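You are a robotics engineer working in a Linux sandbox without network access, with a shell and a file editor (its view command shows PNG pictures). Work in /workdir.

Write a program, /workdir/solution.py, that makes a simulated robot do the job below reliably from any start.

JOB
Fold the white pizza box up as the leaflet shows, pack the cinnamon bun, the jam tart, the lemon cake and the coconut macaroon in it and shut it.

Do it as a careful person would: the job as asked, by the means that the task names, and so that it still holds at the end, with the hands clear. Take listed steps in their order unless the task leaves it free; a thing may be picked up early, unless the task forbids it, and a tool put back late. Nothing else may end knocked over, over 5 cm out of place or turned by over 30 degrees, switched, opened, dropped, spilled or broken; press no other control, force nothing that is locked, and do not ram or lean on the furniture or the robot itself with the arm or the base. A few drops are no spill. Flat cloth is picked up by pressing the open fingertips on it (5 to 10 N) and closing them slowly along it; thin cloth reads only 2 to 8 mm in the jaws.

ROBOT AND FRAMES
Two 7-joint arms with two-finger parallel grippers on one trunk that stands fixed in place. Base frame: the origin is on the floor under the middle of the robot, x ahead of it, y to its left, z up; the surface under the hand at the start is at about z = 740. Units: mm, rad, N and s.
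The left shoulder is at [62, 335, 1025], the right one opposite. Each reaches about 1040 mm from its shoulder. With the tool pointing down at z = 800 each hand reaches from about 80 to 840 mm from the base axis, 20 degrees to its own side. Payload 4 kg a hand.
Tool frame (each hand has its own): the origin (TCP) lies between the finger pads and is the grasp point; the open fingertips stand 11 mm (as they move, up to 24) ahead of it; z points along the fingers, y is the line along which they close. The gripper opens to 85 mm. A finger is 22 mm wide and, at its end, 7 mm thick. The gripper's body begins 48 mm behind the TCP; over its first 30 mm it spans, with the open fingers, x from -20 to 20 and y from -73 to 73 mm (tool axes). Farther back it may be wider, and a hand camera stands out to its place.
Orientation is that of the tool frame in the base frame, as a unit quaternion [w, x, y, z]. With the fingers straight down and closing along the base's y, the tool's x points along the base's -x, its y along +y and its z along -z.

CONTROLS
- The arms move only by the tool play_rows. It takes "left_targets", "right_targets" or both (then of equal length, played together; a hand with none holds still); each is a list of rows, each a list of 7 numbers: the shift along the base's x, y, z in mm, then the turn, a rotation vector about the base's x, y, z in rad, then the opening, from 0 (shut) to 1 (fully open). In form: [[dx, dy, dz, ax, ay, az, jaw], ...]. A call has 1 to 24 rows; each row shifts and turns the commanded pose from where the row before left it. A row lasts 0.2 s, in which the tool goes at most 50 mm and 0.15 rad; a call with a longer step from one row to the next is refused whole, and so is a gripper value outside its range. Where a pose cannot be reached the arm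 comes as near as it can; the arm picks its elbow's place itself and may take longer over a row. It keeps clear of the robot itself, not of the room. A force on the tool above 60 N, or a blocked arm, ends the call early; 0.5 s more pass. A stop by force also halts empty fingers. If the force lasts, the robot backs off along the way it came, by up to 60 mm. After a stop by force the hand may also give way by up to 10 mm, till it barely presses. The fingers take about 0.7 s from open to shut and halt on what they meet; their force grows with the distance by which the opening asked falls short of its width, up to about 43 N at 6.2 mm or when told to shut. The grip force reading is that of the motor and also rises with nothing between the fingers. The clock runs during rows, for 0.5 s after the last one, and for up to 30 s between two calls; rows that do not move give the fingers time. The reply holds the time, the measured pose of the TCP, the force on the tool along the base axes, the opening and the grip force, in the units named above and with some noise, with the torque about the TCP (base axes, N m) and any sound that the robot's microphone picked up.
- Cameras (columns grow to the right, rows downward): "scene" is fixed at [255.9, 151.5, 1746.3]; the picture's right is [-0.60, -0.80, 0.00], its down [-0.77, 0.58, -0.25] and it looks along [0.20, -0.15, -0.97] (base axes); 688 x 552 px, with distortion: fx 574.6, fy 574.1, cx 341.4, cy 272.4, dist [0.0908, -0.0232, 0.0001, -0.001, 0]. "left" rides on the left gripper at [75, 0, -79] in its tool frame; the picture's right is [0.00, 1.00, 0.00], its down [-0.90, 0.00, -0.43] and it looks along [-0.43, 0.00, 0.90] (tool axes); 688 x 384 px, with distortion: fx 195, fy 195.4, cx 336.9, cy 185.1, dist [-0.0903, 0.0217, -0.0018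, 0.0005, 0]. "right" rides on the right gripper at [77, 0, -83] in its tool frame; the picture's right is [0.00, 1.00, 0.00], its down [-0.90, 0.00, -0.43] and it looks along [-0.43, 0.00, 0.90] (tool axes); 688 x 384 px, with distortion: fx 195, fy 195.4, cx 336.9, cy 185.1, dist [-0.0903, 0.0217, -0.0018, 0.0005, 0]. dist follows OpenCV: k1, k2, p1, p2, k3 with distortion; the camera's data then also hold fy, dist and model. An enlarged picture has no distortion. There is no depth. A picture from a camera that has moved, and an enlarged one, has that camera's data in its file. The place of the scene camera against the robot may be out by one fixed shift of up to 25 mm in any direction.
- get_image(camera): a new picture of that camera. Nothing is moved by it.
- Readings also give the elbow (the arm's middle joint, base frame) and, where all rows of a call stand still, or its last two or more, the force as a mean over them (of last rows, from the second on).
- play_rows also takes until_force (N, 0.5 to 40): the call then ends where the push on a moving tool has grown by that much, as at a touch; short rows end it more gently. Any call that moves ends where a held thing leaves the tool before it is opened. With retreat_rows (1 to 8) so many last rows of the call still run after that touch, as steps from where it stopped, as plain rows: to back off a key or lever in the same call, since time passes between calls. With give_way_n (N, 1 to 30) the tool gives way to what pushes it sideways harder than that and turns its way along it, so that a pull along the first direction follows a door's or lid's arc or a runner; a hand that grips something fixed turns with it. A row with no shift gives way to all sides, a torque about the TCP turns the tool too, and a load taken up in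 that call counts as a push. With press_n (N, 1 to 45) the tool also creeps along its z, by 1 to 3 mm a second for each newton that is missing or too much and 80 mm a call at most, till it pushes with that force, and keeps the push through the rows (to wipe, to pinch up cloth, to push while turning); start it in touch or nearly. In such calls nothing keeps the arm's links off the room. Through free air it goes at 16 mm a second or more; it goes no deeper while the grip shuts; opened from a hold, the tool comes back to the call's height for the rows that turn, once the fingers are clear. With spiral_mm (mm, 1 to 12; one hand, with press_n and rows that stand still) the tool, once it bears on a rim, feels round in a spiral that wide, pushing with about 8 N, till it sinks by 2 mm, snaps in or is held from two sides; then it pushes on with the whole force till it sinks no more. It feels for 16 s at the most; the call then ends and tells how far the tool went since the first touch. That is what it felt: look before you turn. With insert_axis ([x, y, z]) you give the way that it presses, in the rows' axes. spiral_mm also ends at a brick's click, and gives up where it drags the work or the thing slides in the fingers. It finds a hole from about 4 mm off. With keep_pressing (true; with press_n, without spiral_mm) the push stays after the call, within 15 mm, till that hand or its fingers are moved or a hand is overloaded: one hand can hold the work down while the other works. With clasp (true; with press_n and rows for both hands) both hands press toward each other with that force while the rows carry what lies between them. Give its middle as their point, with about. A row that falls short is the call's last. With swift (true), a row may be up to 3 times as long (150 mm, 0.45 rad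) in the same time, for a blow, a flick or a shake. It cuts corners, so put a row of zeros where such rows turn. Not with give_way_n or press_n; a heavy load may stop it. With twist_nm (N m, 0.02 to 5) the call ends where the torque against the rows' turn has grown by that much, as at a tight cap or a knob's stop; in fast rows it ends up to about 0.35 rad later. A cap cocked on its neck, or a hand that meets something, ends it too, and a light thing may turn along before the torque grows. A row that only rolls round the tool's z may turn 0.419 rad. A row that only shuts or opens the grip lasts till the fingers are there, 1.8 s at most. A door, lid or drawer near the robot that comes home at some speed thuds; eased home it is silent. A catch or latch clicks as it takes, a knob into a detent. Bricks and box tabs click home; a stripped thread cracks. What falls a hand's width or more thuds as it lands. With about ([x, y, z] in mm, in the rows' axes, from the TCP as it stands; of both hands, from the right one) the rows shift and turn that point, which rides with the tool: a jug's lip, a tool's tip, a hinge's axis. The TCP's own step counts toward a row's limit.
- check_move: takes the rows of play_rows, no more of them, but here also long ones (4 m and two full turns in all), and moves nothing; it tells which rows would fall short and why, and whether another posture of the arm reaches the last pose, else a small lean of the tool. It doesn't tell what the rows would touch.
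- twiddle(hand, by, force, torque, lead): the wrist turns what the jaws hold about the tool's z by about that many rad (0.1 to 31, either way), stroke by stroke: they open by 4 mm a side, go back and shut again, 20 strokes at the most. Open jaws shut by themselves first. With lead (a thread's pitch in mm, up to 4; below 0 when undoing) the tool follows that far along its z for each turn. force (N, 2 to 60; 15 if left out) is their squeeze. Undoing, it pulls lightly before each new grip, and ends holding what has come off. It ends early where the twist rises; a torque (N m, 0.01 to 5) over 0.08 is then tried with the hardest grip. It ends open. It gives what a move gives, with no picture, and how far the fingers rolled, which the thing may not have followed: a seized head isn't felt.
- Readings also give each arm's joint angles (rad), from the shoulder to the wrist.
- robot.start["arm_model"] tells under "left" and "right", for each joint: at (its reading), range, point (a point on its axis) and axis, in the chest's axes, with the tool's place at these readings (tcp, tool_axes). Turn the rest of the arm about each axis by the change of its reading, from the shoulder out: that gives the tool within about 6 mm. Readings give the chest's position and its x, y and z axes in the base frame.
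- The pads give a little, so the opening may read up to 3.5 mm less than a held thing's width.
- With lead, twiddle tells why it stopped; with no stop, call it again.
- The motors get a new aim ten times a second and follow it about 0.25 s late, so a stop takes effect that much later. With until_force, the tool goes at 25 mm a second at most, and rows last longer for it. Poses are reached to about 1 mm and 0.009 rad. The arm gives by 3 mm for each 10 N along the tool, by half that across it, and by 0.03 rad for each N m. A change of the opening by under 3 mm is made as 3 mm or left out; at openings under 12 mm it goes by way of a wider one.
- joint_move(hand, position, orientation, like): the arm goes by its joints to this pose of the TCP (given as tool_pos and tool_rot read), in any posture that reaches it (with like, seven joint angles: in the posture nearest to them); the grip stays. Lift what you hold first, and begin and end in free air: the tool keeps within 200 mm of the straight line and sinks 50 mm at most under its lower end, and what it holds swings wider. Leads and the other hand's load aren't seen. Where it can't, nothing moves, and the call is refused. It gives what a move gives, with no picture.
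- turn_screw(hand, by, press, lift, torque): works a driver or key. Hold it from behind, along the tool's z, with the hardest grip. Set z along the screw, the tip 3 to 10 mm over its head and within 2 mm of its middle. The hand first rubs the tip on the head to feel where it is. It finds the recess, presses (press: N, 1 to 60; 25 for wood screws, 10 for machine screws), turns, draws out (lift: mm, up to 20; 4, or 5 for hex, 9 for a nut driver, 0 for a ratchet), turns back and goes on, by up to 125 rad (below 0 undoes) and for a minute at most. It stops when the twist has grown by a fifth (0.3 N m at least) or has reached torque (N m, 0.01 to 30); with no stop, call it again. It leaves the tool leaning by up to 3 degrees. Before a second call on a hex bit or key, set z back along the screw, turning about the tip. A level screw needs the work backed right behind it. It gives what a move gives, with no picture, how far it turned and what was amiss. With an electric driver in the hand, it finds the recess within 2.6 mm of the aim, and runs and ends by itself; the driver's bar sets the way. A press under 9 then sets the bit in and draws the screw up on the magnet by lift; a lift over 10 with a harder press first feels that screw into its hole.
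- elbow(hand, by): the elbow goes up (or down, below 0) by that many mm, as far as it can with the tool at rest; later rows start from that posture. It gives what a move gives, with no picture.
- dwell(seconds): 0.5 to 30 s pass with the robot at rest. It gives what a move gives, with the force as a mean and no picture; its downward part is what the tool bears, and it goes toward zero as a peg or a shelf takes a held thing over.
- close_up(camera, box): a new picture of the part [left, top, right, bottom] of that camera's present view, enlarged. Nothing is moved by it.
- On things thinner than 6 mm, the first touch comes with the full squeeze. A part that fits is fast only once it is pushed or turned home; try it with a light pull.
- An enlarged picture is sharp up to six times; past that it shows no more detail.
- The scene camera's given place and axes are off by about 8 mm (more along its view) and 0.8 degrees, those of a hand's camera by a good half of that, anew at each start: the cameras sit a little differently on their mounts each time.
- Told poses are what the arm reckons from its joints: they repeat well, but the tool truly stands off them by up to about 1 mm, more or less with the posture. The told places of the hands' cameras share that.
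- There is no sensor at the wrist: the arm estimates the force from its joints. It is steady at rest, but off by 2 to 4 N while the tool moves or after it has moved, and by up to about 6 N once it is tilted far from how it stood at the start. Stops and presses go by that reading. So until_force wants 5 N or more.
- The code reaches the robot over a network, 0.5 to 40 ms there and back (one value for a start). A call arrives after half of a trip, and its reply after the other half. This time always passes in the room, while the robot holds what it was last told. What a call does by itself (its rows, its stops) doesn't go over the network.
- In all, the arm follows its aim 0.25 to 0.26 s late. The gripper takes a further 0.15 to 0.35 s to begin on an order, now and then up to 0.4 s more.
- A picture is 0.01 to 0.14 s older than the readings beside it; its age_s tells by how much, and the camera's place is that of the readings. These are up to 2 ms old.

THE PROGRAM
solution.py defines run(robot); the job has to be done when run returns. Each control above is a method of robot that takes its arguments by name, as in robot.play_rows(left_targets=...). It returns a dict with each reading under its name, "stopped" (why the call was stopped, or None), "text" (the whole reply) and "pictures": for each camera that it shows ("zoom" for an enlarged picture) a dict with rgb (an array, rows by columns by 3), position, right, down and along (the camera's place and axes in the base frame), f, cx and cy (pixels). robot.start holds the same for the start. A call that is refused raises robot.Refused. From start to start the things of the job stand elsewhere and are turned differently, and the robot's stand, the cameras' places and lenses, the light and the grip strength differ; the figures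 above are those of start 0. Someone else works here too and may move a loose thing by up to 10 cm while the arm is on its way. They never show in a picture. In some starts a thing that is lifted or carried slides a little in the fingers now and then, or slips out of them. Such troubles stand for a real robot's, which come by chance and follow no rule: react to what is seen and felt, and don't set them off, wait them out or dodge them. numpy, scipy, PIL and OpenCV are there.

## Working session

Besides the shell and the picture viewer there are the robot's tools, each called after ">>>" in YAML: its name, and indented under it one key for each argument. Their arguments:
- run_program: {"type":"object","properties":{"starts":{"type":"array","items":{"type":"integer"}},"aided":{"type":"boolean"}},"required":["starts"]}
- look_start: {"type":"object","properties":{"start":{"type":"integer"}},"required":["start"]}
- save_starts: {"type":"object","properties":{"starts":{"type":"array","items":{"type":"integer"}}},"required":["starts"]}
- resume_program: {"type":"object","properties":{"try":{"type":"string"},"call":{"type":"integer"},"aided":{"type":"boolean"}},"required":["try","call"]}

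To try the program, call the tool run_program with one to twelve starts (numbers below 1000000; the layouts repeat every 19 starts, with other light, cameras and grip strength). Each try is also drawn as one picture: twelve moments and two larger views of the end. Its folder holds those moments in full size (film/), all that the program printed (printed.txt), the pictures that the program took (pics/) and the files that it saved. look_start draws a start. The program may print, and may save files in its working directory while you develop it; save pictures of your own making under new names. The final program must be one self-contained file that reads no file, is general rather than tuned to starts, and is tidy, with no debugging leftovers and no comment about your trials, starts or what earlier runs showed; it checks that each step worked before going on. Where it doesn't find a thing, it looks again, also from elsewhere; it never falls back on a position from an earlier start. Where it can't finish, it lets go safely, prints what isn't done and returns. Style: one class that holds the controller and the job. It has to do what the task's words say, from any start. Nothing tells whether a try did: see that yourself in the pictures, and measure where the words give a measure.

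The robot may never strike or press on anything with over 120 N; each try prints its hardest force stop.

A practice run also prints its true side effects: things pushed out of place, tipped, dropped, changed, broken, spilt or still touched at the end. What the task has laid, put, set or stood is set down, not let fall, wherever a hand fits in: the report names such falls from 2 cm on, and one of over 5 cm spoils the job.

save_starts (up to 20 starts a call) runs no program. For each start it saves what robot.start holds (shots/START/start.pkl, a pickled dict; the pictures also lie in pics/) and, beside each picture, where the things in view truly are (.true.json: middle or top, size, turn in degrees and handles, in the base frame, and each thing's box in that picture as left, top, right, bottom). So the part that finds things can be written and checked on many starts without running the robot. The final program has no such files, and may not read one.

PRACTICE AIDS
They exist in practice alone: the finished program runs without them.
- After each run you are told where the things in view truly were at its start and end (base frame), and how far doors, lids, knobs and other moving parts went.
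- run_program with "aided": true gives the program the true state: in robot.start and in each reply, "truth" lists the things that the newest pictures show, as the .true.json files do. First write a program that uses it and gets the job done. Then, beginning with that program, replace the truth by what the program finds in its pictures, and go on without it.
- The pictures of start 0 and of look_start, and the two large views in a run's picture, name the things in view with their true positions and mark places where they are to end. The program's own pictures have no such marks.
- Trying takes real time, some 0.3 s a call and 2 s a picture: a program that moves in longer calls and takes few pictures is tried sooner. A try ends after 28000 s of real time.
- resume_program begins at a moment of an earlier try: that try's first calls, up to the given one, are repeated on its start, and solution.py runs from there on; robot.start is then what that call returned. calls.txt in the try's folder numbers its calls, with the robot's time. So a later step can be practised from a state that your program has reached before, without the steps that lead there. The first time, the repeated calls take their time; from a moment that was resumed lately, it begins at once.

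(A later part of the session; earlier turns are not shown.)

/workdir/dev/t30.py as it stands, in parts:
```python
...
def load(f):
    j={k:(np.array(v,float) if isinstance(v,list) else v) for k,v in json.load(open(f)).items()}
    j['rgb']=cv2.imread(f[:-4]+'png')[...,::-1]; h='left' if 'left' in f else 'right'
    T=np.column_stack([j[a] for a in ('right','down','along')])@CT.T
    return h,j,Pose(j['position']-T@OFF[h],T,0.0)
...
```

>>> run_program:
  starts: [5017,6004,6005,6006,6007,6008,6009,6010,6011,6012]

```text
start 5017: the program ran to its end; ended at 933 s after 523 calls; force stops 0; side effects: none; picture: runs/103_start5017/film.png
truly, at the start (base frame, mm): white pizza box middle [403.0, -196.0, 741.0], turned -173.0 degrees; cinnamon bun middle [508.0, 32.0, 759.0], turned 8.0 degrees; white pizza box inside top [404.0, -198.0, 743.0], turned -173.0 degrees; jam tart middle [591.0, 43.0, 759.0], turned 88.0 degrees; lemon cake middle [497.0, 115.0, 760.0], turned 168.0 degrees; coconut macaroon middle [580.0, 126.0, 761.0], turned -112.0 degrees; white pizza box left side middle [504.0, -184.0, 741.0], turned to -0.0 degrees (shut 90.0, open 0.0); white pizza box left back ear middle [516.0, -289.0, 741.0], turned to 0.0 degrees (shut 90.0, open 0.0); white pizza box left front ear middle [491.0, -78.0, 741.0], turned to -0.0 degrees (shut 90.0, open 0.0); white pizza box back wall middle [416.0, -302.0, 741.0], turned to -0.0 degrees (shut 90.0, open 0.0); white pizza box front wall middle [391.0, -91.0, 741.0], turned to -0.0 degrees (shut 90.0, open 0.0); white pizza box wall top middle [387.0, -63.0, 741.0], turned to -0.0 degrees (shut 90.0, open 0.0); white pizza box inner wall middle [384.0, -36.0, 741.0], turned to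 0.0 degrees (shut 90.0, open 0.0); small cake board middle [544.0, 79.0, 744.0], turned -172.0 degrees; white pizza box right side middle [303.0, -209.0, 741.0], turned to 0.0 degrees (shut 90.0, open 0.0); white pizza box left lid wing middle [519.0, -394.0, 741.0], turned to 0.0 degrees (shut 90.0, open 0.0)
truly, at the end (base frame, mm): white pizza box middle [508.0, -144.0, 741.0], turned -176.0 degrees; cinnamon bun middle [539.0, -174.0, 753.0], turned 7.0 degrees; white pizza box inside top [508.0, -146.0, 743.0], turned -176.0 degrees; jam tart middle [479.0, -121.0, 753.0], turned 89.0 degrees; lemon cake middle [484.0, -177.0, 754.0], turned 167.0 degrees; coconut macaroon middle [533.0, -117.0, 755.0], turned -114.0 degrees; white pizza box right back ear middle [465.0, -225.0, 766.0], turned to 92.9 degrees (shut 90.0, open 0.0); white pizza box back wall middle [514.0, -226.0, 766.0], turned to 87.8 degrees (shut 90.0, open 0.0); white pizza box left back ear middle [563.0, -217.0, 766.0], turned to 93.0 degrees (shut 90.0, open 0.0); white pizza box right lid wing middle [438.0, -154.0, 770.0], turned to 95.0 degrees (shut 90.0, open 0.0); white pizza box lid middle [508.0, -151.0, 789.0], turned to 93.1 degrees (shut 90.0, open 0.0); white pizza box right side middle [432.0, -150.0, 766.0], turned to 90.4 degrees (shut 90.0, open 0.0)
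truly, parts that move: white pizza box left side turns from 90 (shut) to 0 (open) degrees: -0 at the start, -0 to 160 on the way, 90.4 at the end; white pizza box left back ear turns from 90 (shut) to 0 (open) degrees: 0 at the start, -75.8 to 164.5 on the way, 93 at the end; white pizza box left front ear turns from 90 (shut) to 0 (open) degrees: -0 at the start, -75.8 to 146.9 on the way, 89.6 at the end; white pizza box back wall turns from 90 (shut) to 0 (open) degrees: -0 at the start, -0.7 to 90.6 on the way, 87.8 at the end; white pizza box front wall turns from 90 (shut) to 0 (open) degrees: -0 at the start, -0 to 91.1 on the way, 89.4 at the end; white pizza box wall top turns from 90 (shut) to 0 (open) degrees: -0 at the start, -0 to 98.6 on the way, 88.2 at the end; white pizza box inner wall turns from 90 (shut) to 0 (open) degrees: 0 at the start, -3.5 to 109 on the way, 91 at the end; white pizza box right side turns from 90 (shut) to 0 (open) degrees: 0 at the start, 0 to 160.2 on the way, 90.4 at the end
The box is folded, packed and shut.

start 6004: the program ran to its end; ended at 947 s after 536 calls; force stops 0; side effects: none; picture: runs/103_start6004/film.png
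truly, at the start (base frame, mm): white pizza box middle [530.0, -80.0, 741.0], turned 164.0 degrees; cinnamon bun middle [423.0, 157.0, 759.0], turned 9.0 degrees; white pizza box inside top [529.0, -82.0, 743.0], turned 164.0 degrees; jam tart middle [506.0, 170.0, 759.0], turned 89.0 degrees; lemon cake middle [410.0, 240.0, 760.0], turned 169.0 degrees; coconut macaroon middle [492.0, 253.0, 761.0], turned -111.0 degrees; small cake board middle [458.0, 205.0, 744.0], turned -171.0 degrees; white pizza box right side middle [432.0, -53.0, 741.0], turned to -0.0 degrees (shut 90.0, open 0.0); white pizza box right back ear middle [404.0, -155.0, 741.0], turned to 0.0 degrees (shut 90.0, open 0.0); white pizza box back wall middle [501.0, -183.0, 741.0], turned to -0.0 degrees (shut 90.0, open 0.0); white pizza box right front ear middle [462.0, 50.0, 741.0], turned to -0.0 degrees (shut 90.0, open 0.0); white pizza box front wall middle [558.0, 22.0, 741.0], turned to -0.0 degrees (shut 90.0, open 0.0); white pizza box left side middle [627.0, -108.0, 741.0], turned to -0.0 degrees (shut 90.0, open 0.0); white pizza box wall top middle [566.0, 49.0, 741.0], turned to -0.0 degrees (shut 90.0, open 0.0); white pizza box right lid wing middle [385.0, -258.0, 741.0], turned to 0.0 degrees (shut 90.0, open 0.0); white pizza box left back ear middle [598.0, -210.0, 741.0], turned to 0.0 degrees (shut 90.0, open 0.0)
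truly, at the end (base frame, mm): white pizza box middle [510.0, -60.0, 741.0], turned 179.0 degrees; cinnamon bun middle [537.0, -92.0, 753.0], turned 8.0 degrees; white pizza box inside top [510.0, -62.0, 743.0], turned 179.0 degrees; jam tart middle [481.0, -34.0, 753.0], turned 89.0 degrees; lemon cake middle [482.0, -89.0, 754.0], turned 169.0 degrees; coconut macaroon middle [537.0, -34.0, 755.0], turned -111.0 degrees; small cake board middle [458.0, 205.0, 744.0], turned -171.0 degrees; white pizza box right back ear middle [459.0, -137.0, 766.0], turned to 91.1 degrees (shut 90.0, open 0.0); white pizza box back wall middle [508.0, -143.0, 766.0], turned to 87.6 degrees (shut 90.0, open 0.0)
truly, parts that move: white pizza box right side turns from 90 (shut) to 0 (open) degrees: -0 at the start, -0 to 160.3 on the way, 90.2 at the end; white pizza box right back ear turns from 90 (shut) to 0 (open) degrees: 0 at the start, -76.5 to 160.4 on the way, 91.1 at the end; white pizza box back wall turns from 90 (shut) to 0 (open) degrees: -0 at the start, -0.2 to 90.6 on the way, 87.6 at the end; white pizza box right front ear turns from 90 (shut) to 0 (open) degrees: -0 at the start, -76.6 to 146.5 on the way, 89.6 at the end; white pizza box front wall turns from 90 (shut) to 0 (open) degrees: -0 at the start, -0 to 91 on the way, 89.4 at the end; white pizza box left side turns from 90 (shut) to 0 (open) degrees: -0 at the start, -0 to 159.7 on the way, 90.1 at the end; white pizza box wall top turns from 90 (shut) to 0 (open) degrees: -0 at the start, -0.2 to 97.9 on the way, 91 at the end; white pizza box right lid wing turns from 90 (shut) to 0 (open) degrees: 0 at the start, 0 to 163.3 on the way, 95.5 at the end
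The box is folded, packed and shut.

start 6005: the program ran to its end; ended at 950 s after 528 calls; force stops 0; side effects: none; picture: runs/103_start6005/film.png
truly, at the start (base frame, mm): white pizza box middle [403.0, -196.0, 741.0], turned -173.0 degrees; cinnamon bun middle [508.0, 32.0, 759.0], turned 8.0 degrees; white pizza box inside top [404.0, -198.0, 743.0], turned -173.0 degrees; jam tart middle [591.0, 43.0, 759.0], turned 88.0 degrees; lemon cake middle [497.0, 115.0, 760.0], turned 168.0 degrees; coconut macaroon middle [580.0, 126.0, 761.0], turned -112.0 degrees; small cake board middle [544.0, 79.0, 744.0], turned -172.0 degrees; white pizza box left side middle [504.0, -184.0, 741.0], turned to -0.0 degrees (shut 90.0, open 0.0); white pizza box left back ear middle [516.0, -289.0, 741.0], turned to 0.0 degrees (shut 90.0, open 0.0); white pizza box left front ear middle [491.0, -78.0, 741.0], turned to -0.0 degrees (shut 90.0, open 0.0); white pizza box back wall middle [416.0, -302.0, 741.0], turned to -0.0 degrees (shut 90.0, open 0.0); white pizza box front wall middle [391.0, -91.0, 741.0], turned to -0.0 degrees (shut 90.0, open 0.0); white pizza box wall top middle [387.0, -63.0, 741.0], turned to -0.0 degrees (shut 90.0, open 0.0); white pizza box left lid wing middle [519.0, -394.0, 741.0], turned to 0.0 degrees (shut 90.0, open 0.0); white pizza box inner wall middle [384.0, -36.0, 741.0], turned to 0.0 degrees (shut 90.0, open 0.0); white pizza box right side middle [303.0, -209.0, 741.0], turned to 0.0 degrees (shut 90.0, open 0.0)
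truly, at the end (base frame, mm): white pizza box middle [501.0, -150.0, 741.0], turned -176.0 degrees; cinnamon bun middle [531.0, -178.0, 753.0], turned 6.0 degrees; white pizza box inside top [501.0, -151.0, 743.0], turned -176.0 degrees; jam tart middle [470.0, -125.0, 753.0], turned 88.0 degrees; lemon cake middle [474.0, -182.0, 754.0], turned 167.0 degrees; coconut macaroon middle [524.0, -124.0, 755.0], turned -114.0 degrees; white pizza box right back ear middle [457.0, -230.0, 766.0], turned to 91.2 degrees (shut 90.0, open 0.0); white pizza box back wall middle [507.0, -232.0, 766.0], turned to 87.4 degrees (shut 90.0, open 0.0); white pizza box left back ear middle [555.0, -224.0, 766.0], turned to 91.1 degrees (shut 90.0, open 0.0); white pizza box right lid wing middle [431.0, -158.0, 774.0], turned to 95.5 degrees (shut 90.0, open 0.0); white pizza box lid middle [501.0, -157.0, 793.0], turned to 90.7 degrees (shut 90.0, open 0.0); white pizza box right side middle [425.0, -155.0, 766.0], turned to 90.2 degrees (shut 90.0, open 0.0)
truly, parts that move: white pizza box left side turns from 90 (shut) to 0 (open) degrees: -0 at the start, -0 to 159.4 on the way, 90.1 at the end; white pizza box left back ear turns from 90 (shut) to 0 (open) degrees: 0 at the start, -73.8 to 162.2 on the way, 91.1 at the end; white pizza box left front ear turns from 90 (shut) to 0 (open) degrees: -0 at the start, -73.9 to 148.8 on the way, 89.6 at the end; white pizza box back wall turns from 90 (shut) to 0 (open) degrees: -0 at the start, -0.7 to 90.6 on the way, 87.4 at the end; white pizza box front wall turns from 90 (shut) to 0 (open) degrees: -0 at the start, -0 to 91.1 on the way, 89.4 at the end; white pizza box wall top turns from 90 (shut) to 0 (open) degrees: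 -0 at the start, -1 to 98.1 on the way, 91.8 at the end; white pizza box left lid wing turns from 90 (shut) to 0 (open) degrees: 0 at the start, 0 to 160.1 on the way, 93.5 at the end; white pizza box inner wall turns from 90 (shut) to 0 (open) degrees: 0 at the start, -0.5 to 109.2 on the way, 87.3 at the end
The box is folded, packed and shut.

start 6006: the program ran to its end; ended at 958 s after 533 calls; force stops 0; side effects: none; picture: runs/103_start6006/film.png
truly, at the start (base frame, mm): white pizza box middle [507.0, -249.0, 741.0], turned -168.0 degrees; cinnamon bun middle [438.0, 136.0, 759.0], turned -15.0 degrees; white pizza box inside top [507.0, -251.0, 743.0], turned -168.0 degrees; jam tart middle [519.0, 115.0, 759.0], turned 65.0 degrees; lemon cake middle [459.0, 217.0, 760.0], turned 145.0 degrees; coconut macaroon middle [541.0, 196.0, 761.0], turned -135.0 degrees; white pizza box front wall middle [484.0, -145.0, 741.0], turned to -0.0 degrees (shut 90.0, open 0.0); white pizza box wall top middle [478.0, -118.0, 741.0], turned to -0.0 degrees (shut 90.0, open 0.0); white pizza box left side middle [605.0, -228.0, 741.0], turned to -0.0 degrees (shut 90.0, open 0.0); white pizza box left front ear middle [582.0, -123.0, 741.0], turned to -0.0 degrees (shut 90.0, open 0.0); small cake board middle [489.0, 166.0, 744.0], turned 165.0 degrees; white pizza box inner wall middle [472.0, -91.0, 741.0], turned to 0.0 degrees (shut 90.0, open 0.0); white pizza box right side middle [408.0, -271.0, 741.0], turned to -0.0 degrees (shut 90.0, open 0.0); white pizza box right front ear middle [385.0, -166.0, 741.0], turned to -0.0 degrees (shut 90.0, open 0.0); white pizza box back wall middle [529.0, -353.0, 741.0], turned to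 -0.0 degrees (shut 90.0, open 0.0); pizza box leaflet middle [779.0, -236.0, 873.0], turned -96.0 degrees
truly, at the end (base frame, mm): white pizza box middle [475.0, -55.0, 741.0], turned -177.0 degrees; cinnamon bun middle [504.0, -83.0, 753.0], turned -1.0 degrees; white pizza box inside top [475.0, -57.0, 743.0], turned -177.0 degrees; jam tart middle [447.0, -31.0, 753.0], turned 65.0 degrees; lemon cake middle [449.0, -86.0, 754.0], turned 144.0 degrees; coconut macaroon middle [501.0, -26.0, 755.0], turned -135.0 degrees; white pizza box right back ear middle [430.0, -136.0, 766.0], turned to 90.1 degrees (shut 90.0, open 0.0); small cake board middle [489.0, 166.0, 744.0], turned 165.0 degrees; white pizza box back wall middle [479.0, -137.0, 766.0], turned to 87.5 degrees (shut 90.0, open 0.0)
truly, parts that move: white pizza box front wall turns from 90 (shut) to 0 (open) degrees: -0 at the start, -0 to 91.2 on the way, 89.4 at the end; white pizza box wall top turns from 90 (shut) to 0 (open) degrees: -0 at the start, -0 to 98.4 on the way, 91.9 at the end; white pizza box left side turns from 90 (shut) to 0 (open) degrees: -0 at the start, -0 to 159.4 on the way, 90 at the end; white pizza box left front ear turns from 90 (shut) to 0 (open) degrees: -0 at the start, -73.7 to 149.7 on the way, 89.6 at the end; white pizza box inner wall turns from 90 (shut) to 0 (open) degrees: 0 at the start, -4.2 to 109.4 on the way, 87.3 at the end; white pizza box right side turns from 90 (shut) to 0 (open) degrees: -0 at the start, -0 to 160.8 on the way, 90 at the end; white pizza box right front ear turns from 90 (shut) to 0 (open) degrees: -0 at the start, -78.4 to 147.5 on the way, 89.6 at the end; white pizza box back wall turns from 90 (shut) to 0 (open) degrees: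 -0 at the start, -0.4 to 90.5 on the way, 87.5 at the end
The box is folded, packed and shut.

start 6007: the program ran to its end; ended at 958 s after 528 calls; force stops 0; side effects: none; picture: runs/103_start6007/film.png
truly, at the start (base frame, mm): white pizza box middle [499.0, -277.0, 741.0], turned 177.0 degrees; cinnamon bun middle [423.0, 219.0, 759.0], turned -113.0 degrees; white pizza box inside top [499.0, -279.0, 743.0], turned 177.0 degrees; jam tart middle [391.0, 142.0, 759.0], turned -33.0 degrees; lemon cake middle [501.0, 187.0, 760.0], turned 47.0 degrees; coconut macaroon middle [468.0, 109.0, 761.0], turned 127.0 degrees; white pizza box front wall middle [505.0, -171.0, 742.0], turned to 0.0 degrees (shut 90.0, open 0.0); white pizza box wall top middle [506.0, -144.0, 742.0], turned to -0.0 degrees (shut 90.0, open 0.0); white pizza box inner wall middle [508.0, -116.0, 742.0], turned to -0.0 degrees (shut 90.0, open 0.0); white pizza box right front ear middle [404.0, -165.0, 742.0], turned to 0.0 degrees (shut 90.0, open 0.0); white pizza box left front ear middle [606.0, -176.0, 741.0], turned to -0.0 degrees (shut 90.0, open 0.0); pizza box leaflet middle [730.0, -207.0, 873.0], turned -94.0 degrees; white pizza box right side middle [398.0, -272.0, 741.0], turned to 0.0 degrees (shut 90.0, open 0.0); white pizza box left side middle [600.0, -283.0, 741.0], turned to -0.0 degrees (shut 90.0, open 0.0); small cake board middle [446.0, 164.0, 744.0], turned 67.0 degrees; white pizza box back wall middle [493.0, -384.0, 742.0], turned to 0.3 degrees (shut 90.0, open 0.0)
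truly, at the end (base frame, mm): white pizza box middle [381.0, -247.0, 741.0], turned -166.0 degrees; cinnamon bun middle [417.0, -268.0, 753.0], turned -112.0 degrees; white pizza box inside top [382.0, -248.0, 743.0], turned -166.0 degrees; jam tart middle [348.0, -229.0, 753.0], turned -34.0 degrees; lemon cake middle [362.0, -284.0, 754.0], turned 45.0 degrees; coconut macaroon middle [402.0, -214.0, 755.0], turned 127.0 degrees; white pizza box back wall middle [401.0, -327.0, 766.0], turned to 87.4 degrees (shut 90.0, open 0.0); white pizza box right back ear middle [353.0, -334.0, 766.0], turned to 91.0 degrees (shut 90.0, open 0.0); white pizza box left back ear middle [448.0, -310.0, 766.0], turned to 91.0 degrees (shut 90.0, open 0.0); white pizza box lid middle [383.0, -253.0, 792.0], turned to 91.2 degrees (shut 90.0, open 0.0); white pizza box right lid wing middle [313.0, -267.0, 774.0], turned to 93.8 degrees (shut 90.0, open 0.0); white pizza box right side middle [307.0, -265.0, 766.0], turned to 90.2 degrees (shut 90.0, open 0.0); white pizza box left lid wing middle [450.0, -233.0, 774.0], turned to 94.4 degrees (shut 90.0, open 0.0); white pizza box left side middle [455.0, -228.0, 766.0], turned to 90.2 degrees (shut 90.0, open 0.0); white pizza box wall top middle [362.0, -170.0, 791.0], turned to 86.6 degrees (shut 90.0, open 0.0); small red t-shirt middle [671.0, -598.0, 769.0], its own corners (two of the hem, then the upper outer ends) [[594.0, -606.0, 741.0], [667.0, -597.0, 741.0], [723.0, -699.0, 741.0], [619.0, -523.0, 741.0]], the middle of its top edge [757.0, -623.0, 745.0], 21% lying open
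truly, parts that move: white pizza box front wall turns from 90 (shut) to 0 (open) degrees: 0 at the start, 0 to 91.1 on the way, 89.4 at the end; white pizza box wall top turns from 90 (shut) to 0 (open) degrees: -0 at the start, -0.8 to 98.4 on the way, 86.6 at the end; white pizza box inner wall turns from 90 (shut) to 0 (open) degrees: -0 at the start, -1.1 to 108.9 on the way, 92.5 at the end; white pizza box right front ear turns from 90 (shut) to 0 (open) degrees: 0 at the start, -76.9 to 148 on the way, 89.6 at the end; white pizza box left front ear turns from 90 (shut) to 0 (open) degrees: -0 at the start, -74 to 148 on the way, 89.6 at the end; white pizza box right side turns from 90 (shut) to 0 (open) degrees: 0 at the start, 0 to 160.4 on the way, 90.2 at the end; white pizza box left side turns from 90 (shut) to 0 (open) degrees: -0 at the start, -0 to 159.5 on the way, 90.2 at the end; white pizza box back wall turns from 90 (shut) to 0 (open) degrees: 0.3 at the start, -0.2 to 90.6 on the way, 87.4 at the end
The box is folded, packed and shut.

start 6008: the program ran to its end; ended at 920 s after 513 calls; force stops 0; side effects: none; picture: runs/103_start6008/film.png
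truly, at the start (base frame, mm): white pizza box middle [498.0, -174.0, 741.0], turned -167.0 degrees; cinnamon bun middle [625.0, 137.0, 759.0], turned 125.0 degrees; white pizza box inside top [499.0, -176.0, 743.0], turned -167.0 degrees; jam tart middle [577.0, 206.0, 759.0], turned -155.0 degrees; lemon cake middle [557.0, 89.0, 760.0], turned -75.0 degrees; coconut macaroon middle [508.0, 157.0, 761.0], turned 5.0 degrees; small cake board middle [567.0, 147.0, 744.0], turned -55.0 degrees; white pizza box back wall middle [522.0, -278.0, 741.0], turned to -0.0 degrees (shut 90.0, open 0.0); white pizza box right back ear middle [423.0, -299.0, 741.0], turned to 0.0 degrees (shut 90.0, open 0.0); white pizza box right side middle [400.0, -196.0, 741.0], turned to -0.0 degrees (shut 90.0, open 0.0); white pizza box left back ear middle [620.0, -255.0, 741.0], turned to 0.0 degrees (shut 90.0, open 0.0); white pizza box left side middle [597.0, -152.0, 741.0], turned to -0.0 degrees (shut 90.0, open 0.0); white pizza box lid middle [544.0, -376.0, 741.0], turned to 0.0 degrees (shut 90.0, open 0.0); white pizza box right lid wing middle [456.0, -399.0, 741.0], turned to 0.0 degrees (shut 90.0, open 0.0); white pizza box front wall middle [475.0, -70.0, 741.0], turned to -0.0 degrees (shut 90.0, open 0.0); white pizza box inner wall middle [463.0, -16.0, 741.0], turned to 0.0 degrees (shut 90.0, open 0.0)
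truly, at the end (base frame, mm): white pizza box middle [511.0, -79.0, 741.0], turned -179.0 degrees; cinnamon bun middle [541.0, -109.0, 753.0], turned 125.0 degrees; white pizza box inside top [511.0, -81.0, 743.0], turned -179.0 degrees; jam tart middle [483.0, -53.0, 753.0], turned -154.0 degrees; lemon cake middle [484.0, -109.0, 754.0], turned -75.0 degrees; coconut macaroon middle [535.0, -53.0, 755.0], turned 5.0 degrees; white pizza box right back ear middle [463.0, -158.0, 766.0], turned to 90.1 degrees (shut 90.0, open 0.0); white pizza box back wall middle [512.0, -162.0, 766.0], turned to 87.5 degrees (shut 90.0, open 0.0); white pizza box left back ear middle [561.0, -156.0, 766.0], turned to 91.0 degrees (shut 90.0, open 0.0)
truly, parts that move: white pizza box back wall turns from 90 (shut) to 0 (open) degrees: -0 at the start, -0.2 to 90.5 on the way, 87.5 at the end; white pizza box right back ear turns from 90 (shut) to 0 (open) degrees: 0 at the start, -77.4 to 161.4 on the way, 90.1 at the end; white pizza box right side turns from 90 (shut) to 0 (open) degrees: -0 at the start, -0 to 160.5 on the way, 90.1 at the end; white pizza box left back ear turns from 90 (shut) to 0 (open) degrees: 0 at the start, -74.2 to 162.5 on the way, 91 at the end; white pizza box left side turns from 90 (shut) to 0 (open) degrees: -0 at the start, -0 to 159.6 on the way, 90 at the end; white pizza box lid turns from 90 (shut) to 0 (open) degrees: 0 at the start, -1.4 to 92.5 on the way, 92.5 at the end; white pizza box right lid wing turns from 90 (shut) to 0 (open) degrees: 0 at the start, 0 to 162.8 on the way, 95.3 at the end; white pizza box front wall turns from 90 (shut) to 0 (open) degrees: -0 at the start, -0 to 91.2 on the way, 89.4 at the end
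The box is folded, packed and shut.

start 6009: the program ran to its end; ended at 918 s after 517 calls; force stops 1, the hardest at 60 N; side effects: none; picture: runs/103_start6009/film.png
truly, at the start (base frame, mm): white pizza box middle [417.0, -92.0, 741.0], turned 160.0 degrees; cinnamon bun middle [390.0, 277.0, 759.0], turned 28.0 degrees; white pizza box inside top [417.0, -93.0, 743.0], turned 160.0 degrees; jam tart middle [464.0, 316.0, 759.0], turned 108.0 degrees; lemon cake middle [351.0, 351.0, 760.0], turned -172.0 degrees; coconut macaroon middle [425.0, 390.0, 761.0], turned -92.0 degrees; white pizza box right front ear middle [360.0, 44.0, 741.0], turned to -0.0 degrees (shut 90.0, open 0.0); white pizza box front wall middle [454.0, 8.0, 741.0], turned to -0.0 degrees (shut 90.0, open 0.0); white pizza box wall top middle [464.0, 34.0, 741.0], turned to -0.0 degrees (shut 90.0, open 0.0); white pizza box right side middle [323.0, -57.0, 741.0], turned to -0.0 degrees (shut 90.0, open 0.0); white pizza box inner wall middle [473.0, 60.0, 741.0], turned to 0.0 degrees (shut 90.0, open 0.0); white pizza box left front ear middle [549.0, -26.0, 741.0], turned to -0.0 degrees (shut 90.0, open 0.0); white pizza box right back ear middle [286.0, -156.0, 741.0], turned to 0.0 degrees (shut 90.0, open 0.0); white pizza box left side middle [512.0, -127.0, 741.0], turned to -0.0 degrees (shut 90.0, open 0.0); white pizza box back wall middle [381.0, -191.0, 741.0], turned to -0.0 degrees (shut 90.0, open 0.0); white pizza box left back ear middle [476.0, -226.0, 741.0], turned to 0.0 degrees (shut 90.0, open 0.0)
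truly, at the end (base frame, mm): white pizza box middle [422.0, 109.0, 741.0], turned 178.0 degrees; cinnamon bun middle [449.0, 79.0, 753.0], turned 28.0 degrees; white pizza box inside top [422.0, 107.0, 743.0], turned 178.0 degrees; jam tart middle [396.0, 135.0, 753.0], turned 108.0 degrees; lemon cake middle [392.0, 79.0, 754.0], turned -173.0 degrees; coconut macaroon middle [452.0, 134.0, 755.0], turned -92.0 degrees; small cake board middle [408.0, 333.0, 744.0], turned -152.0 degrees; small red t-shirt middle [673.0, -450.0, 772.0], its own corners (two of the hem, then the upper outer ends) [[594.0, -455.0, 741.0], [666.0, -447.0, 741.0], [722.0, -549.0, 741.0], [618.0, -374.0, 741.0]], the middle of its top edge [757.0, -473.0, 745.0], 20% lying open; white pizza box wall top middle [426.0, 188.0, 790.0], turned to 92.0 degrees (shut 90.0, open 0.0); white pizza box front wall middle [426.0, 191.0, 766.0], turned to 89.4 degrees (shut 90.0, open 0.0); white pizza box inner wall middle [425.0, 184.0, 766.0], turned to 87.2 degrees (shut 90.0, open 0.0); white pizza box lid flap middle [425.0, 179.0, 770.0], turned to 87.5 degrees (shut 90.0, open 0.0); white pizza box left front ear middle [473.0, 186.0, 766.0], turned to 89.6 degrees (shut 90.0, open 0.0); white pizza box lid middle [422.0, 102.0, 790.0], turned to 92.2 degrees (shut 90.0, open 0.0)
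truly, parts that move: white pizza box right front ear turns from 90 (shut) to 0 (open) degrees: -0 at the start, -76 to 147.9 on the way, 89.6 at the end; white pizza box front wall turns from 90 (shut) to 0 (open) degrees: -0 at the start, -0 to 91.1 on the way, 89.4 at the end; white pizza box wall top turns from 90 (shut) to 0 (open) degrees: -0 at the start, -1.4 to 97.5 on the way, 92 at the end; white pizza box right side turns from 90 (shut) to 0 (open) degrees: -0 at the start, -0 to 160.1 on the way, 90 at the end; white pizza box inner wall turns from 90 (shut) to 0 (open) degrees: 0 at the start, -0.3 to 109.3 on the way, 87.2 at the end; white pizza box left front ear turns from 90 (shut) to 0 (open) degrees: -0 at the start, -74.4 to 150 on the way, 89.6 at the end; white pizza box right back ear turns from 90 (shut) to 0 (open) degrees: 0 at the start, -76 to 162.1 on the way, 93.2 at the end; white pizza box left side turns from 90 (shut) to 0 (open) degrees: -0 at the start, -0 to 159.6 on the way, 90 at the end
The box is folded, packed and shut.

start 6010: the program ran to its end; ended at 935 s after 523 calls; force stops 0; side effects: none; picture: runs/103_start6010/film.png
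truly, at the start (base frame, mm): white pizza box middle [588.0, -57.0, 741.0], turned 166.0 degrees; cinnamon bun middle [502.0, 245.0, 759.0], turned 13.0 degrees; white pizza box inside top [587.0, -59.0, 743.0], turned 166.0 degrees; jam tart middle [584.0, 264.0, 759.0], turned 93.0 degrees; lemon cake middle [483.0, 327.0, 760.0], turned 173.0 degrees; coconut macaroon middle [565.0, 346.0, 761.0], turned -107.0 degrees; white pizza box right side middle [489.0, -33.0, 741.0], turned to -0.0 degrees (shut 90.0, open 0.0); white pizza box right back ear middle [465.0, -136.0, 741.0], turned to 0.0 degrees (shut 90.0, open 0.0); white pizza box right front ear middle [515.0, 71.0, 741.0], turned to -0.0 degrees (shut 90.0, open 0.0); small cake board middle [533.0, 295.0, 744.0], turned -167.0 degrees; white pizza box right lid wing middle [450.0, -240.0, 741.0], turned to 0.0 degrees (shut 90.0, open 0.0); white pizza box back wall middle [563.0, -161.0, 741.0], turned to -0.0 degrees (shut 90.0, open 0.0); white pizza box front wall middle [613.0, 46.0, 741.0], turned to -0.0 degrees (shut 90.0, open 0.0); white pizza box wall top middle [619.0, 73.0, 741.0], turned to -0.0 degrees (shut 90.0, open 0.0); white pizza box inner wall middle [626.0, 100.0, 741.0], turned to 0.0 degrees (shut 90.0, open 0.0); white pizza box lid middle [539.0, -259.0, 741.0], turned to 0.0 degrees (shut 90.0, open 0.0)
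truly, at the end (base frame, mm): white pizza box middle [509.0, -48.0, 741.0], turned -180.0 degrees; cinnamon bun middle [537.0, -78.0, 753.0], turned 13.0 degrees; white pizza box inside top [510.0, -50.0, 743.0], turned -180.0 degrees; jam tart middle [481.0, -22.0, 753.0], turned 93.0 degrees; lemon cake middle [481.0, -80.0, 754.0], turned 173.0 degrees; coconut macaroon middle [536.0, -23.0, 755.0], turned -108.0 degrees; small cake board middle [533.0, 295.0, 744.0], turned -167.0 degrees; white pizza box right back ear middle [461.0, -127.0, 766.0], turned to 90.0 degrees (shut 90.0, open 0.0)
truly, parts that move: white pizza box right side turns from 90 (shut) to 0 (open) degrees: -0 at the start, -0 to 160.6 on the way, 90 at the end; white pizza box right back ear turns from 90 (shut) to 0 (open) degrees: 0 at the start, -77.6 to 161.9 on the way, 90 at the end; white pizza box right front ear turns from 90 (shut) to 0 (open) degrees: -0 at the start, -77.7 to 147.6 on the way, 89.6 at the end; white pizza box right lid wing turns from 90 (shut) to 0 (open) degrees: 0 at the start, 0 to 163.1 on the way, 95.4 at the end; white pizza box back wall turns from 90 (shut) to 0 (open) degrees: -0 at the start, -0.2 to 90.5 on the way, 87.4 at the end; white pizza box front wall turns from 90 (shut) to 0 (open) degrees: -0 at the start, -0 to 91.1 on the way, 89.4 at the end; white pizza box wall top turns from 90 (shut) to 0 (open) degrees: -0 at the start, -2 to 97.6 on the way, 87 at the end; white pizza box inner wall turns from 90 (shut) to 0 (open) degrees: 0 at the start, 0 to 109.4 on the way, 92.2 at the end
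The box is folded, packed and shut.

start 6011: the program ran to its end; ended at 945 s after 518 calls; force stops 0; side effects: none; picture: runs/103_start6011/film.png
truly, at the start (base frame, mm): white pizza box middle [369.0, -206.0, 741.0], turned -146.0 degrees; cinnamon bun middle [333.0, 201.0, 759.0], turned -98.0 degrees; white pizza box inside top [370.0, -208.0, 743.0], turned -146.0 degrees; jam tart middle [321.0, 118.0, 759.0], turned -18.0 degrees; lemon cake middle [416.0, 189.0, 760.0], turned 62.0 degrees; coconut macaroon middle [404.0, 106.0, 761.0], turned 142.0 degrees; white pizza box left side middle [453.0, -150.0, 741.0], turned to -0.0 degrees (shut 90.0, open 0.0); small cake board middle [369.0, 153.0, 744.0], turned 82.0 degrees; white pizza box back wall middle [428.0, -295.0, 741.0], turned to -0.0 degrees (shut 90.0, open 0.0); white pizza box left back ear middle [511.0, -238.0, 741.0], turned to 0.0 degrees (shut 90.0, open 0.0); white pizza box front wall middle [310.0, -118.0, 741.0], turned to -0.0 degrees (shut 90.0, open 0.0); white pizza box left front ear middle [393.0, -61.0, 741.0], turned to -0.0 degrees (shut 90.0, open 0.0); white pizza box right side middle [284.0, -262.0, 741.0], turned to -0.0 degrees (shut 90.0, open 0.0); white pizza box wall top middle [294.0, -95.0, 741.0], turned to -0.0 degrees (shut 90.0, open 0.0); white pizza box right back ear middle [343.0, -350.0, 741.0], turned to 0.0 degrees (shut 90.0, open 0.0); white pizza box inner wall middle [279.0, -72.0, 741.0], turned to 0.0 degrees (shut 90.0, open 0.0)
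truly, at the end (base frame, mm): white pizza box middle [400.0, -223.0, 741.0], turned -169.0 degrees; cinnamon bun middle [433.0, -247.0, 753.0], turned -99.0 degrees; white pizza box inside top [400.0, -225.0, 743.0], turned -169.0 degrees; jam tart middle [368.0, -204.0, 753.0], turned -19.0 degrees; lemon cake middle [379.0, -259.0, 754.0], turned 67.0 degrees; coconut macaroon middle [421.0, -192.0, 755.0], turned 142.0 degrees; white pizza box right back ear middle [368.0, -310.0, 766.0], turned to 90.2 degrees (shut 90.0, open 0.0); white pizza box back wall middle [416.0, -304.0, 766.0], turned to 87.4 degrees (shut 90.0, open 0.0); white pizza box left back ear middle [463.0, -290.0, 766.0], turned to 91.3 degrees (shut 90.0, open 0.0); white pizza box lid middle [401.0, -230.0, 792.0], turned to 91.1 degrees (shut 90.0, open 0.0); white pizza box right lid wing middle [332.0, -241.0, 774.0], turned to 94.5 degrees (shut 90.0, open 0.0); white pizza box right side middle [325.0, -239.0, 766.0], turned to 90.2 degrees (shut 90.0, open 0.0); white pizza box left lid wing middle [469.0, -213.0, 774.0], turned to 95.6 degrees (shut 90.0, open 0.0); small red t-shirt middle [673.0, -550.0, 772.0], its own corners (two of the hem, then the upper outer ends) [[594.0, -555.0, 741.0], [666.0, -547.0, 741.0], [722.0, -649.0, 741.0], [619.0, -474.0, 741.0]], the middle of its top edge [757.0, -573.0, 745.0], 20% lying open; white pizza box left side middle [475.0, -208.0, 766.0], turned to 90.2 degrees (shut 90.0, open 0.0); white pizza box wall top middle [384.0, -146.0, 790.0], turned to 91.9 degrees (shut 90.0, open 0.0)
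truly, parts that move: white pizza box left side turns from 90 (shut) to 0 (open) degrees: -0 at the start, -0 to 159.8 on the way, 90.2 at the end; white pizza box back wall turns from 90 (shut) to 0 (open) degrees: -0 at the start, -0.9 to 90.5 on the way, 87.4 at the end; white pizza box left back ear turns from 90 (shut) to 0 (open) degrees: 0 at the start, -75.1 to 165.8 on the way, 91.3 at the end; white pizza box front wall turns from 90 (shut) to 0 (open) degrees: -0 at the start, -0 to 91.1 on the way, 89.4 at the end; white pizza box left front ear turns from 90 (shut) to 0 (open) degrees: -0 at the start, -75.2 to 150.4 on the way, 89.6 at the end; white pizza box right side turns from 90 (shut) to 0 (open) degrees: -0 at the start, -0 to 160.4 on the way, 90.2 at the end; white pizza box wall top turns from 90 (shut) to 0 (open) degrees: -0 at the start, -0.8 to 98.4 on the way, 91.9 at the end; white pizza box right back ear turns from 90 (shut) to 0 (open) degrees: 0 at the start, -76.9 to 162.7 on the way, 90.2 at the end
The box is folded, packed and shut.

start 6012: the program ran to its end; ended at 939 s after 525 calls; force stops 0; side effects: none; picture: runs/103_start6012/film.png
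truly, at the start (base frame, mm): white pizza box middle [619.0, -272.0, 741.0], turned 158.0 degrees; cinnamon bun middle [530.0, 26.0, 759.0], turned 48.0 degrees; white pizza box inside top [619.0, -274.0, 743.0], turned 158.0 degrees; jam tart middle [587.0, 88.0, 759.0], turned 128.0 degrees; lemon cake middle [468.0, 82.0, 760.0], turned -152.0 degrees; coconut macaroon middle [524.0, 144.0, 761.0], turned -72.0 degrees; white pizza box right side middle [525.0, -235.0, 741.0], turned to -0.0 degrees (shut 90.0, open 0.0); white pizza box right back ear middle [487.0, -333.0, 741.0], turned to 0.0 degrees (shut 90.0, open 0.0); white pizza box right front ear middle [565.0, -135.0, 741.0], turned to -0.0 degrees (shut 90.0, open 0.0); small cake board middle [527.0, 85.0, 744.0], turned -132.0 degrees; white pizza box back wall middle [580.0, -371.0, 741.0], turned to -0.0 degrees (shut 90.0, open 0.0); white pizza box front wall middle [659.0, -173.0, 741.0], turned to -0.0 degrees (shut 90.0, open 0.0); white pizza box wall top middle [669.0, -147.0, 741.0], turned to -0.0 degrees (shut 90.0, open 0.0); white pizza box right lid wing middle [457.0, -434.0, 741.0], turned to 0.0 degrees (shut 90.0, open 0.0); white pizza box inner wall middle [679.0, -122.0, 741.0], turned to 0.0 degrees (shut 90.0, open 0.0); white pizza box left side middle [714.0, -309.0, 741.0], turned to -0.0 degrees (shut 90.0, open 0.0)
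truly, at the end (base frame, mm): white pizza box middle [508.0, -138.0, 741.0], turned -172.0 degrees; cinnamon bun middle [541.0, -163.0, 753.0], turned 47.0 degrees; white pizza box inside top [509.0, -140.0, 743.0], turned -172.0 degrees; jam tart middle [477.0, -116.0, 753.0], turned 128.0 degrees; lemon cake middle [485.0, -172.0, 754.0], turned -152.0 degrees; coconut macaroon middle [533.0, -108.0, 755.0], turned -73.0 degrees; white pizza box right back ear middle [470.0, -222.0, 766.0], turned to 91.3 degrees (shut 90.0, open 0.0); white pizza box back wall middle [519.0, -220.0, 766.0], turned to 87.5 degrees (shut 90.0, open 0.0); white pizza box left back ear middle [567.0, -209.0, 766.0], turned to 91.4 degrees (shut 90.0, open 0.0); white pizza box right lid wing middle [439.0, -151.0, 773.0], turned to 94.9 degrees (shut 90.0, open 0.0); white pizza box right side middle [433.0, -149.0, 766.0], turned to 90.0 degrees (shut 90.0, open 0.0); white pizza box lid middle [509.0, -145.0, 792.0], turned to 91.5 degrees (shut 90.0, open 0.0)
truly, parts that move: white pizza box right side turns from 90 (shut) to 0 (open) degrees: -0 at the start, -0 to 160 on the way, 90 at the end; white pizza box right back ear turns from 90 (shut) to 0 (open) degrees: 0 at the start, -75.7 to 162.5 on the way, 91.3 at the end; white pizza box right front ear turns from 90 (shut) to 0 (open) degrees: -0 at the start, -75.8 to 146.7 on the way, 89.6 at the end; white pizza box back wall turns from 90 (shut) to 0 (open) degrees: -0 at the start, -0.5 to 90.6 on the way, 87.5 at the end; white pizza box front wall turns from 90 (shut) to 0 (open) degrees: -0 at the start, -0 to 91.1 on the way, 89.4 at the end; white pizza box wall top turns from 90 (shut) to 0 (open) degrees: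 -0 at the start, -1.7 to 98 on the way, 91.9 at the end; white pizza box right lid wing turns from 90 (shut) to 0 (open) degrees: 0 at the start, 0 to 162.5 on the way, 94.9 at the end; white pizza box inner wall turns from 90 (shut) to 0 (open) degrees: 0 at the start, 0 to 109.5 on the way, 87.3 at the end
The box is folded, packed and shut.
```

```bash
cd /workdir && awk 'NF>4' runs/103_start6009/calls.txt | cut -c1-200 | head -30; cat > dev/t32.py <<'E'
import glob,json,math,sys,numpy as np,cv2
B={0:(458,205,-171),1:(544,79,-172),2:(489,166,165),3:(446,164,67),4:(567,147,-55),5:(408,333,-152),6:(533,296,-167),7:(369,153,82),8:(527,85,-132),9:(423,98,-111),10:(419,129,126),11:(682,82,179),12:(621,281,69),13:(426,227,154),14:(508,113,15),15:(491,31,-90),16:(367,141,-65),17:(412,289,123),18:(450,252,-47)}
tiles=[]
for d in sorted(glob.glob(f'runs/{sys.argv[1]}_start*')):
    s=int(d[-4:]); x,y,a=B[s%19]
    fs=sorted(glob.glob(d+'/pics/*_left.json')+glob.glob(d+'/pics/*_right.json')); out=[]
    for f in fs:
        j=json.load(open(f)); l=math.degrees(math.asin(j['right'][2]))
        if 3<abs(l)<12 and 860<j['position'][2]<908: out.append(f.split('/')[-1][:5])
    calls=' '.join(l.split()[3] for l in open(d+'/calls.txt') if len(l.split())>3)
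    print(s,'lifts',len(out),'picks',calls.count('dwell dwell dwell dwell dwell'))
    im=cv2.imread(f[:-4]+'png'); R=np.array([j['right'],j['down'],j['along']]); p=np.array(j['position'])
    c,sn=math.cos(math.radians(a)),math.sin(math.radians(a))
    P=np.array([[x+c*u-sn*v,y+sn*u+c*v,748] for u,v in ((85,85),(85,-85),(-85,-85),(-85,85))])
    K=np.array([[j['f'],0,j['cx']],[0,j['fy'],j['cy']],[0,0,1]])
    uv,_=cv2.projectPoints((P-p)@R.T,np.zeros(3),np.zeros(3),K,np.array(j['dist'],float))
    for q in uv[:,0]: cv2.drawMarker(im,tuple(int(round(t)) for t in q),(0,0,255),cv2.MARKER_CROSS,12,2)
    cv2.putText(im,str(s),(5,285),0,0.7,(0,255,255),2)
    tiles.append(cv2.resize(im[:300,:540],(396,220),interpolation=cv2.INTER_AREA))
while len(tiles)%4: tiles.append(tiles[0]*0)
cv2.imwrite('pics/boards.png',np.vstack([np.hstack(tiles[i:i+4]) for i in range(0,len(tiles),4)]))
E
python3 dev/t32.py 103
```

```text
5017 lifts 6 picks 4
6004 lifts 6 picks 4
6005 lifts 6 picks 4
6006 lifts 6 picks 4
6007 lifts 6 picks 4
6008 lifts 6 picks 4
6009 lifts 6 picks 4
6010 lifts 6 picks 4
6011 lifts 6 picks 4
6012 lifts 6 picks 4
```

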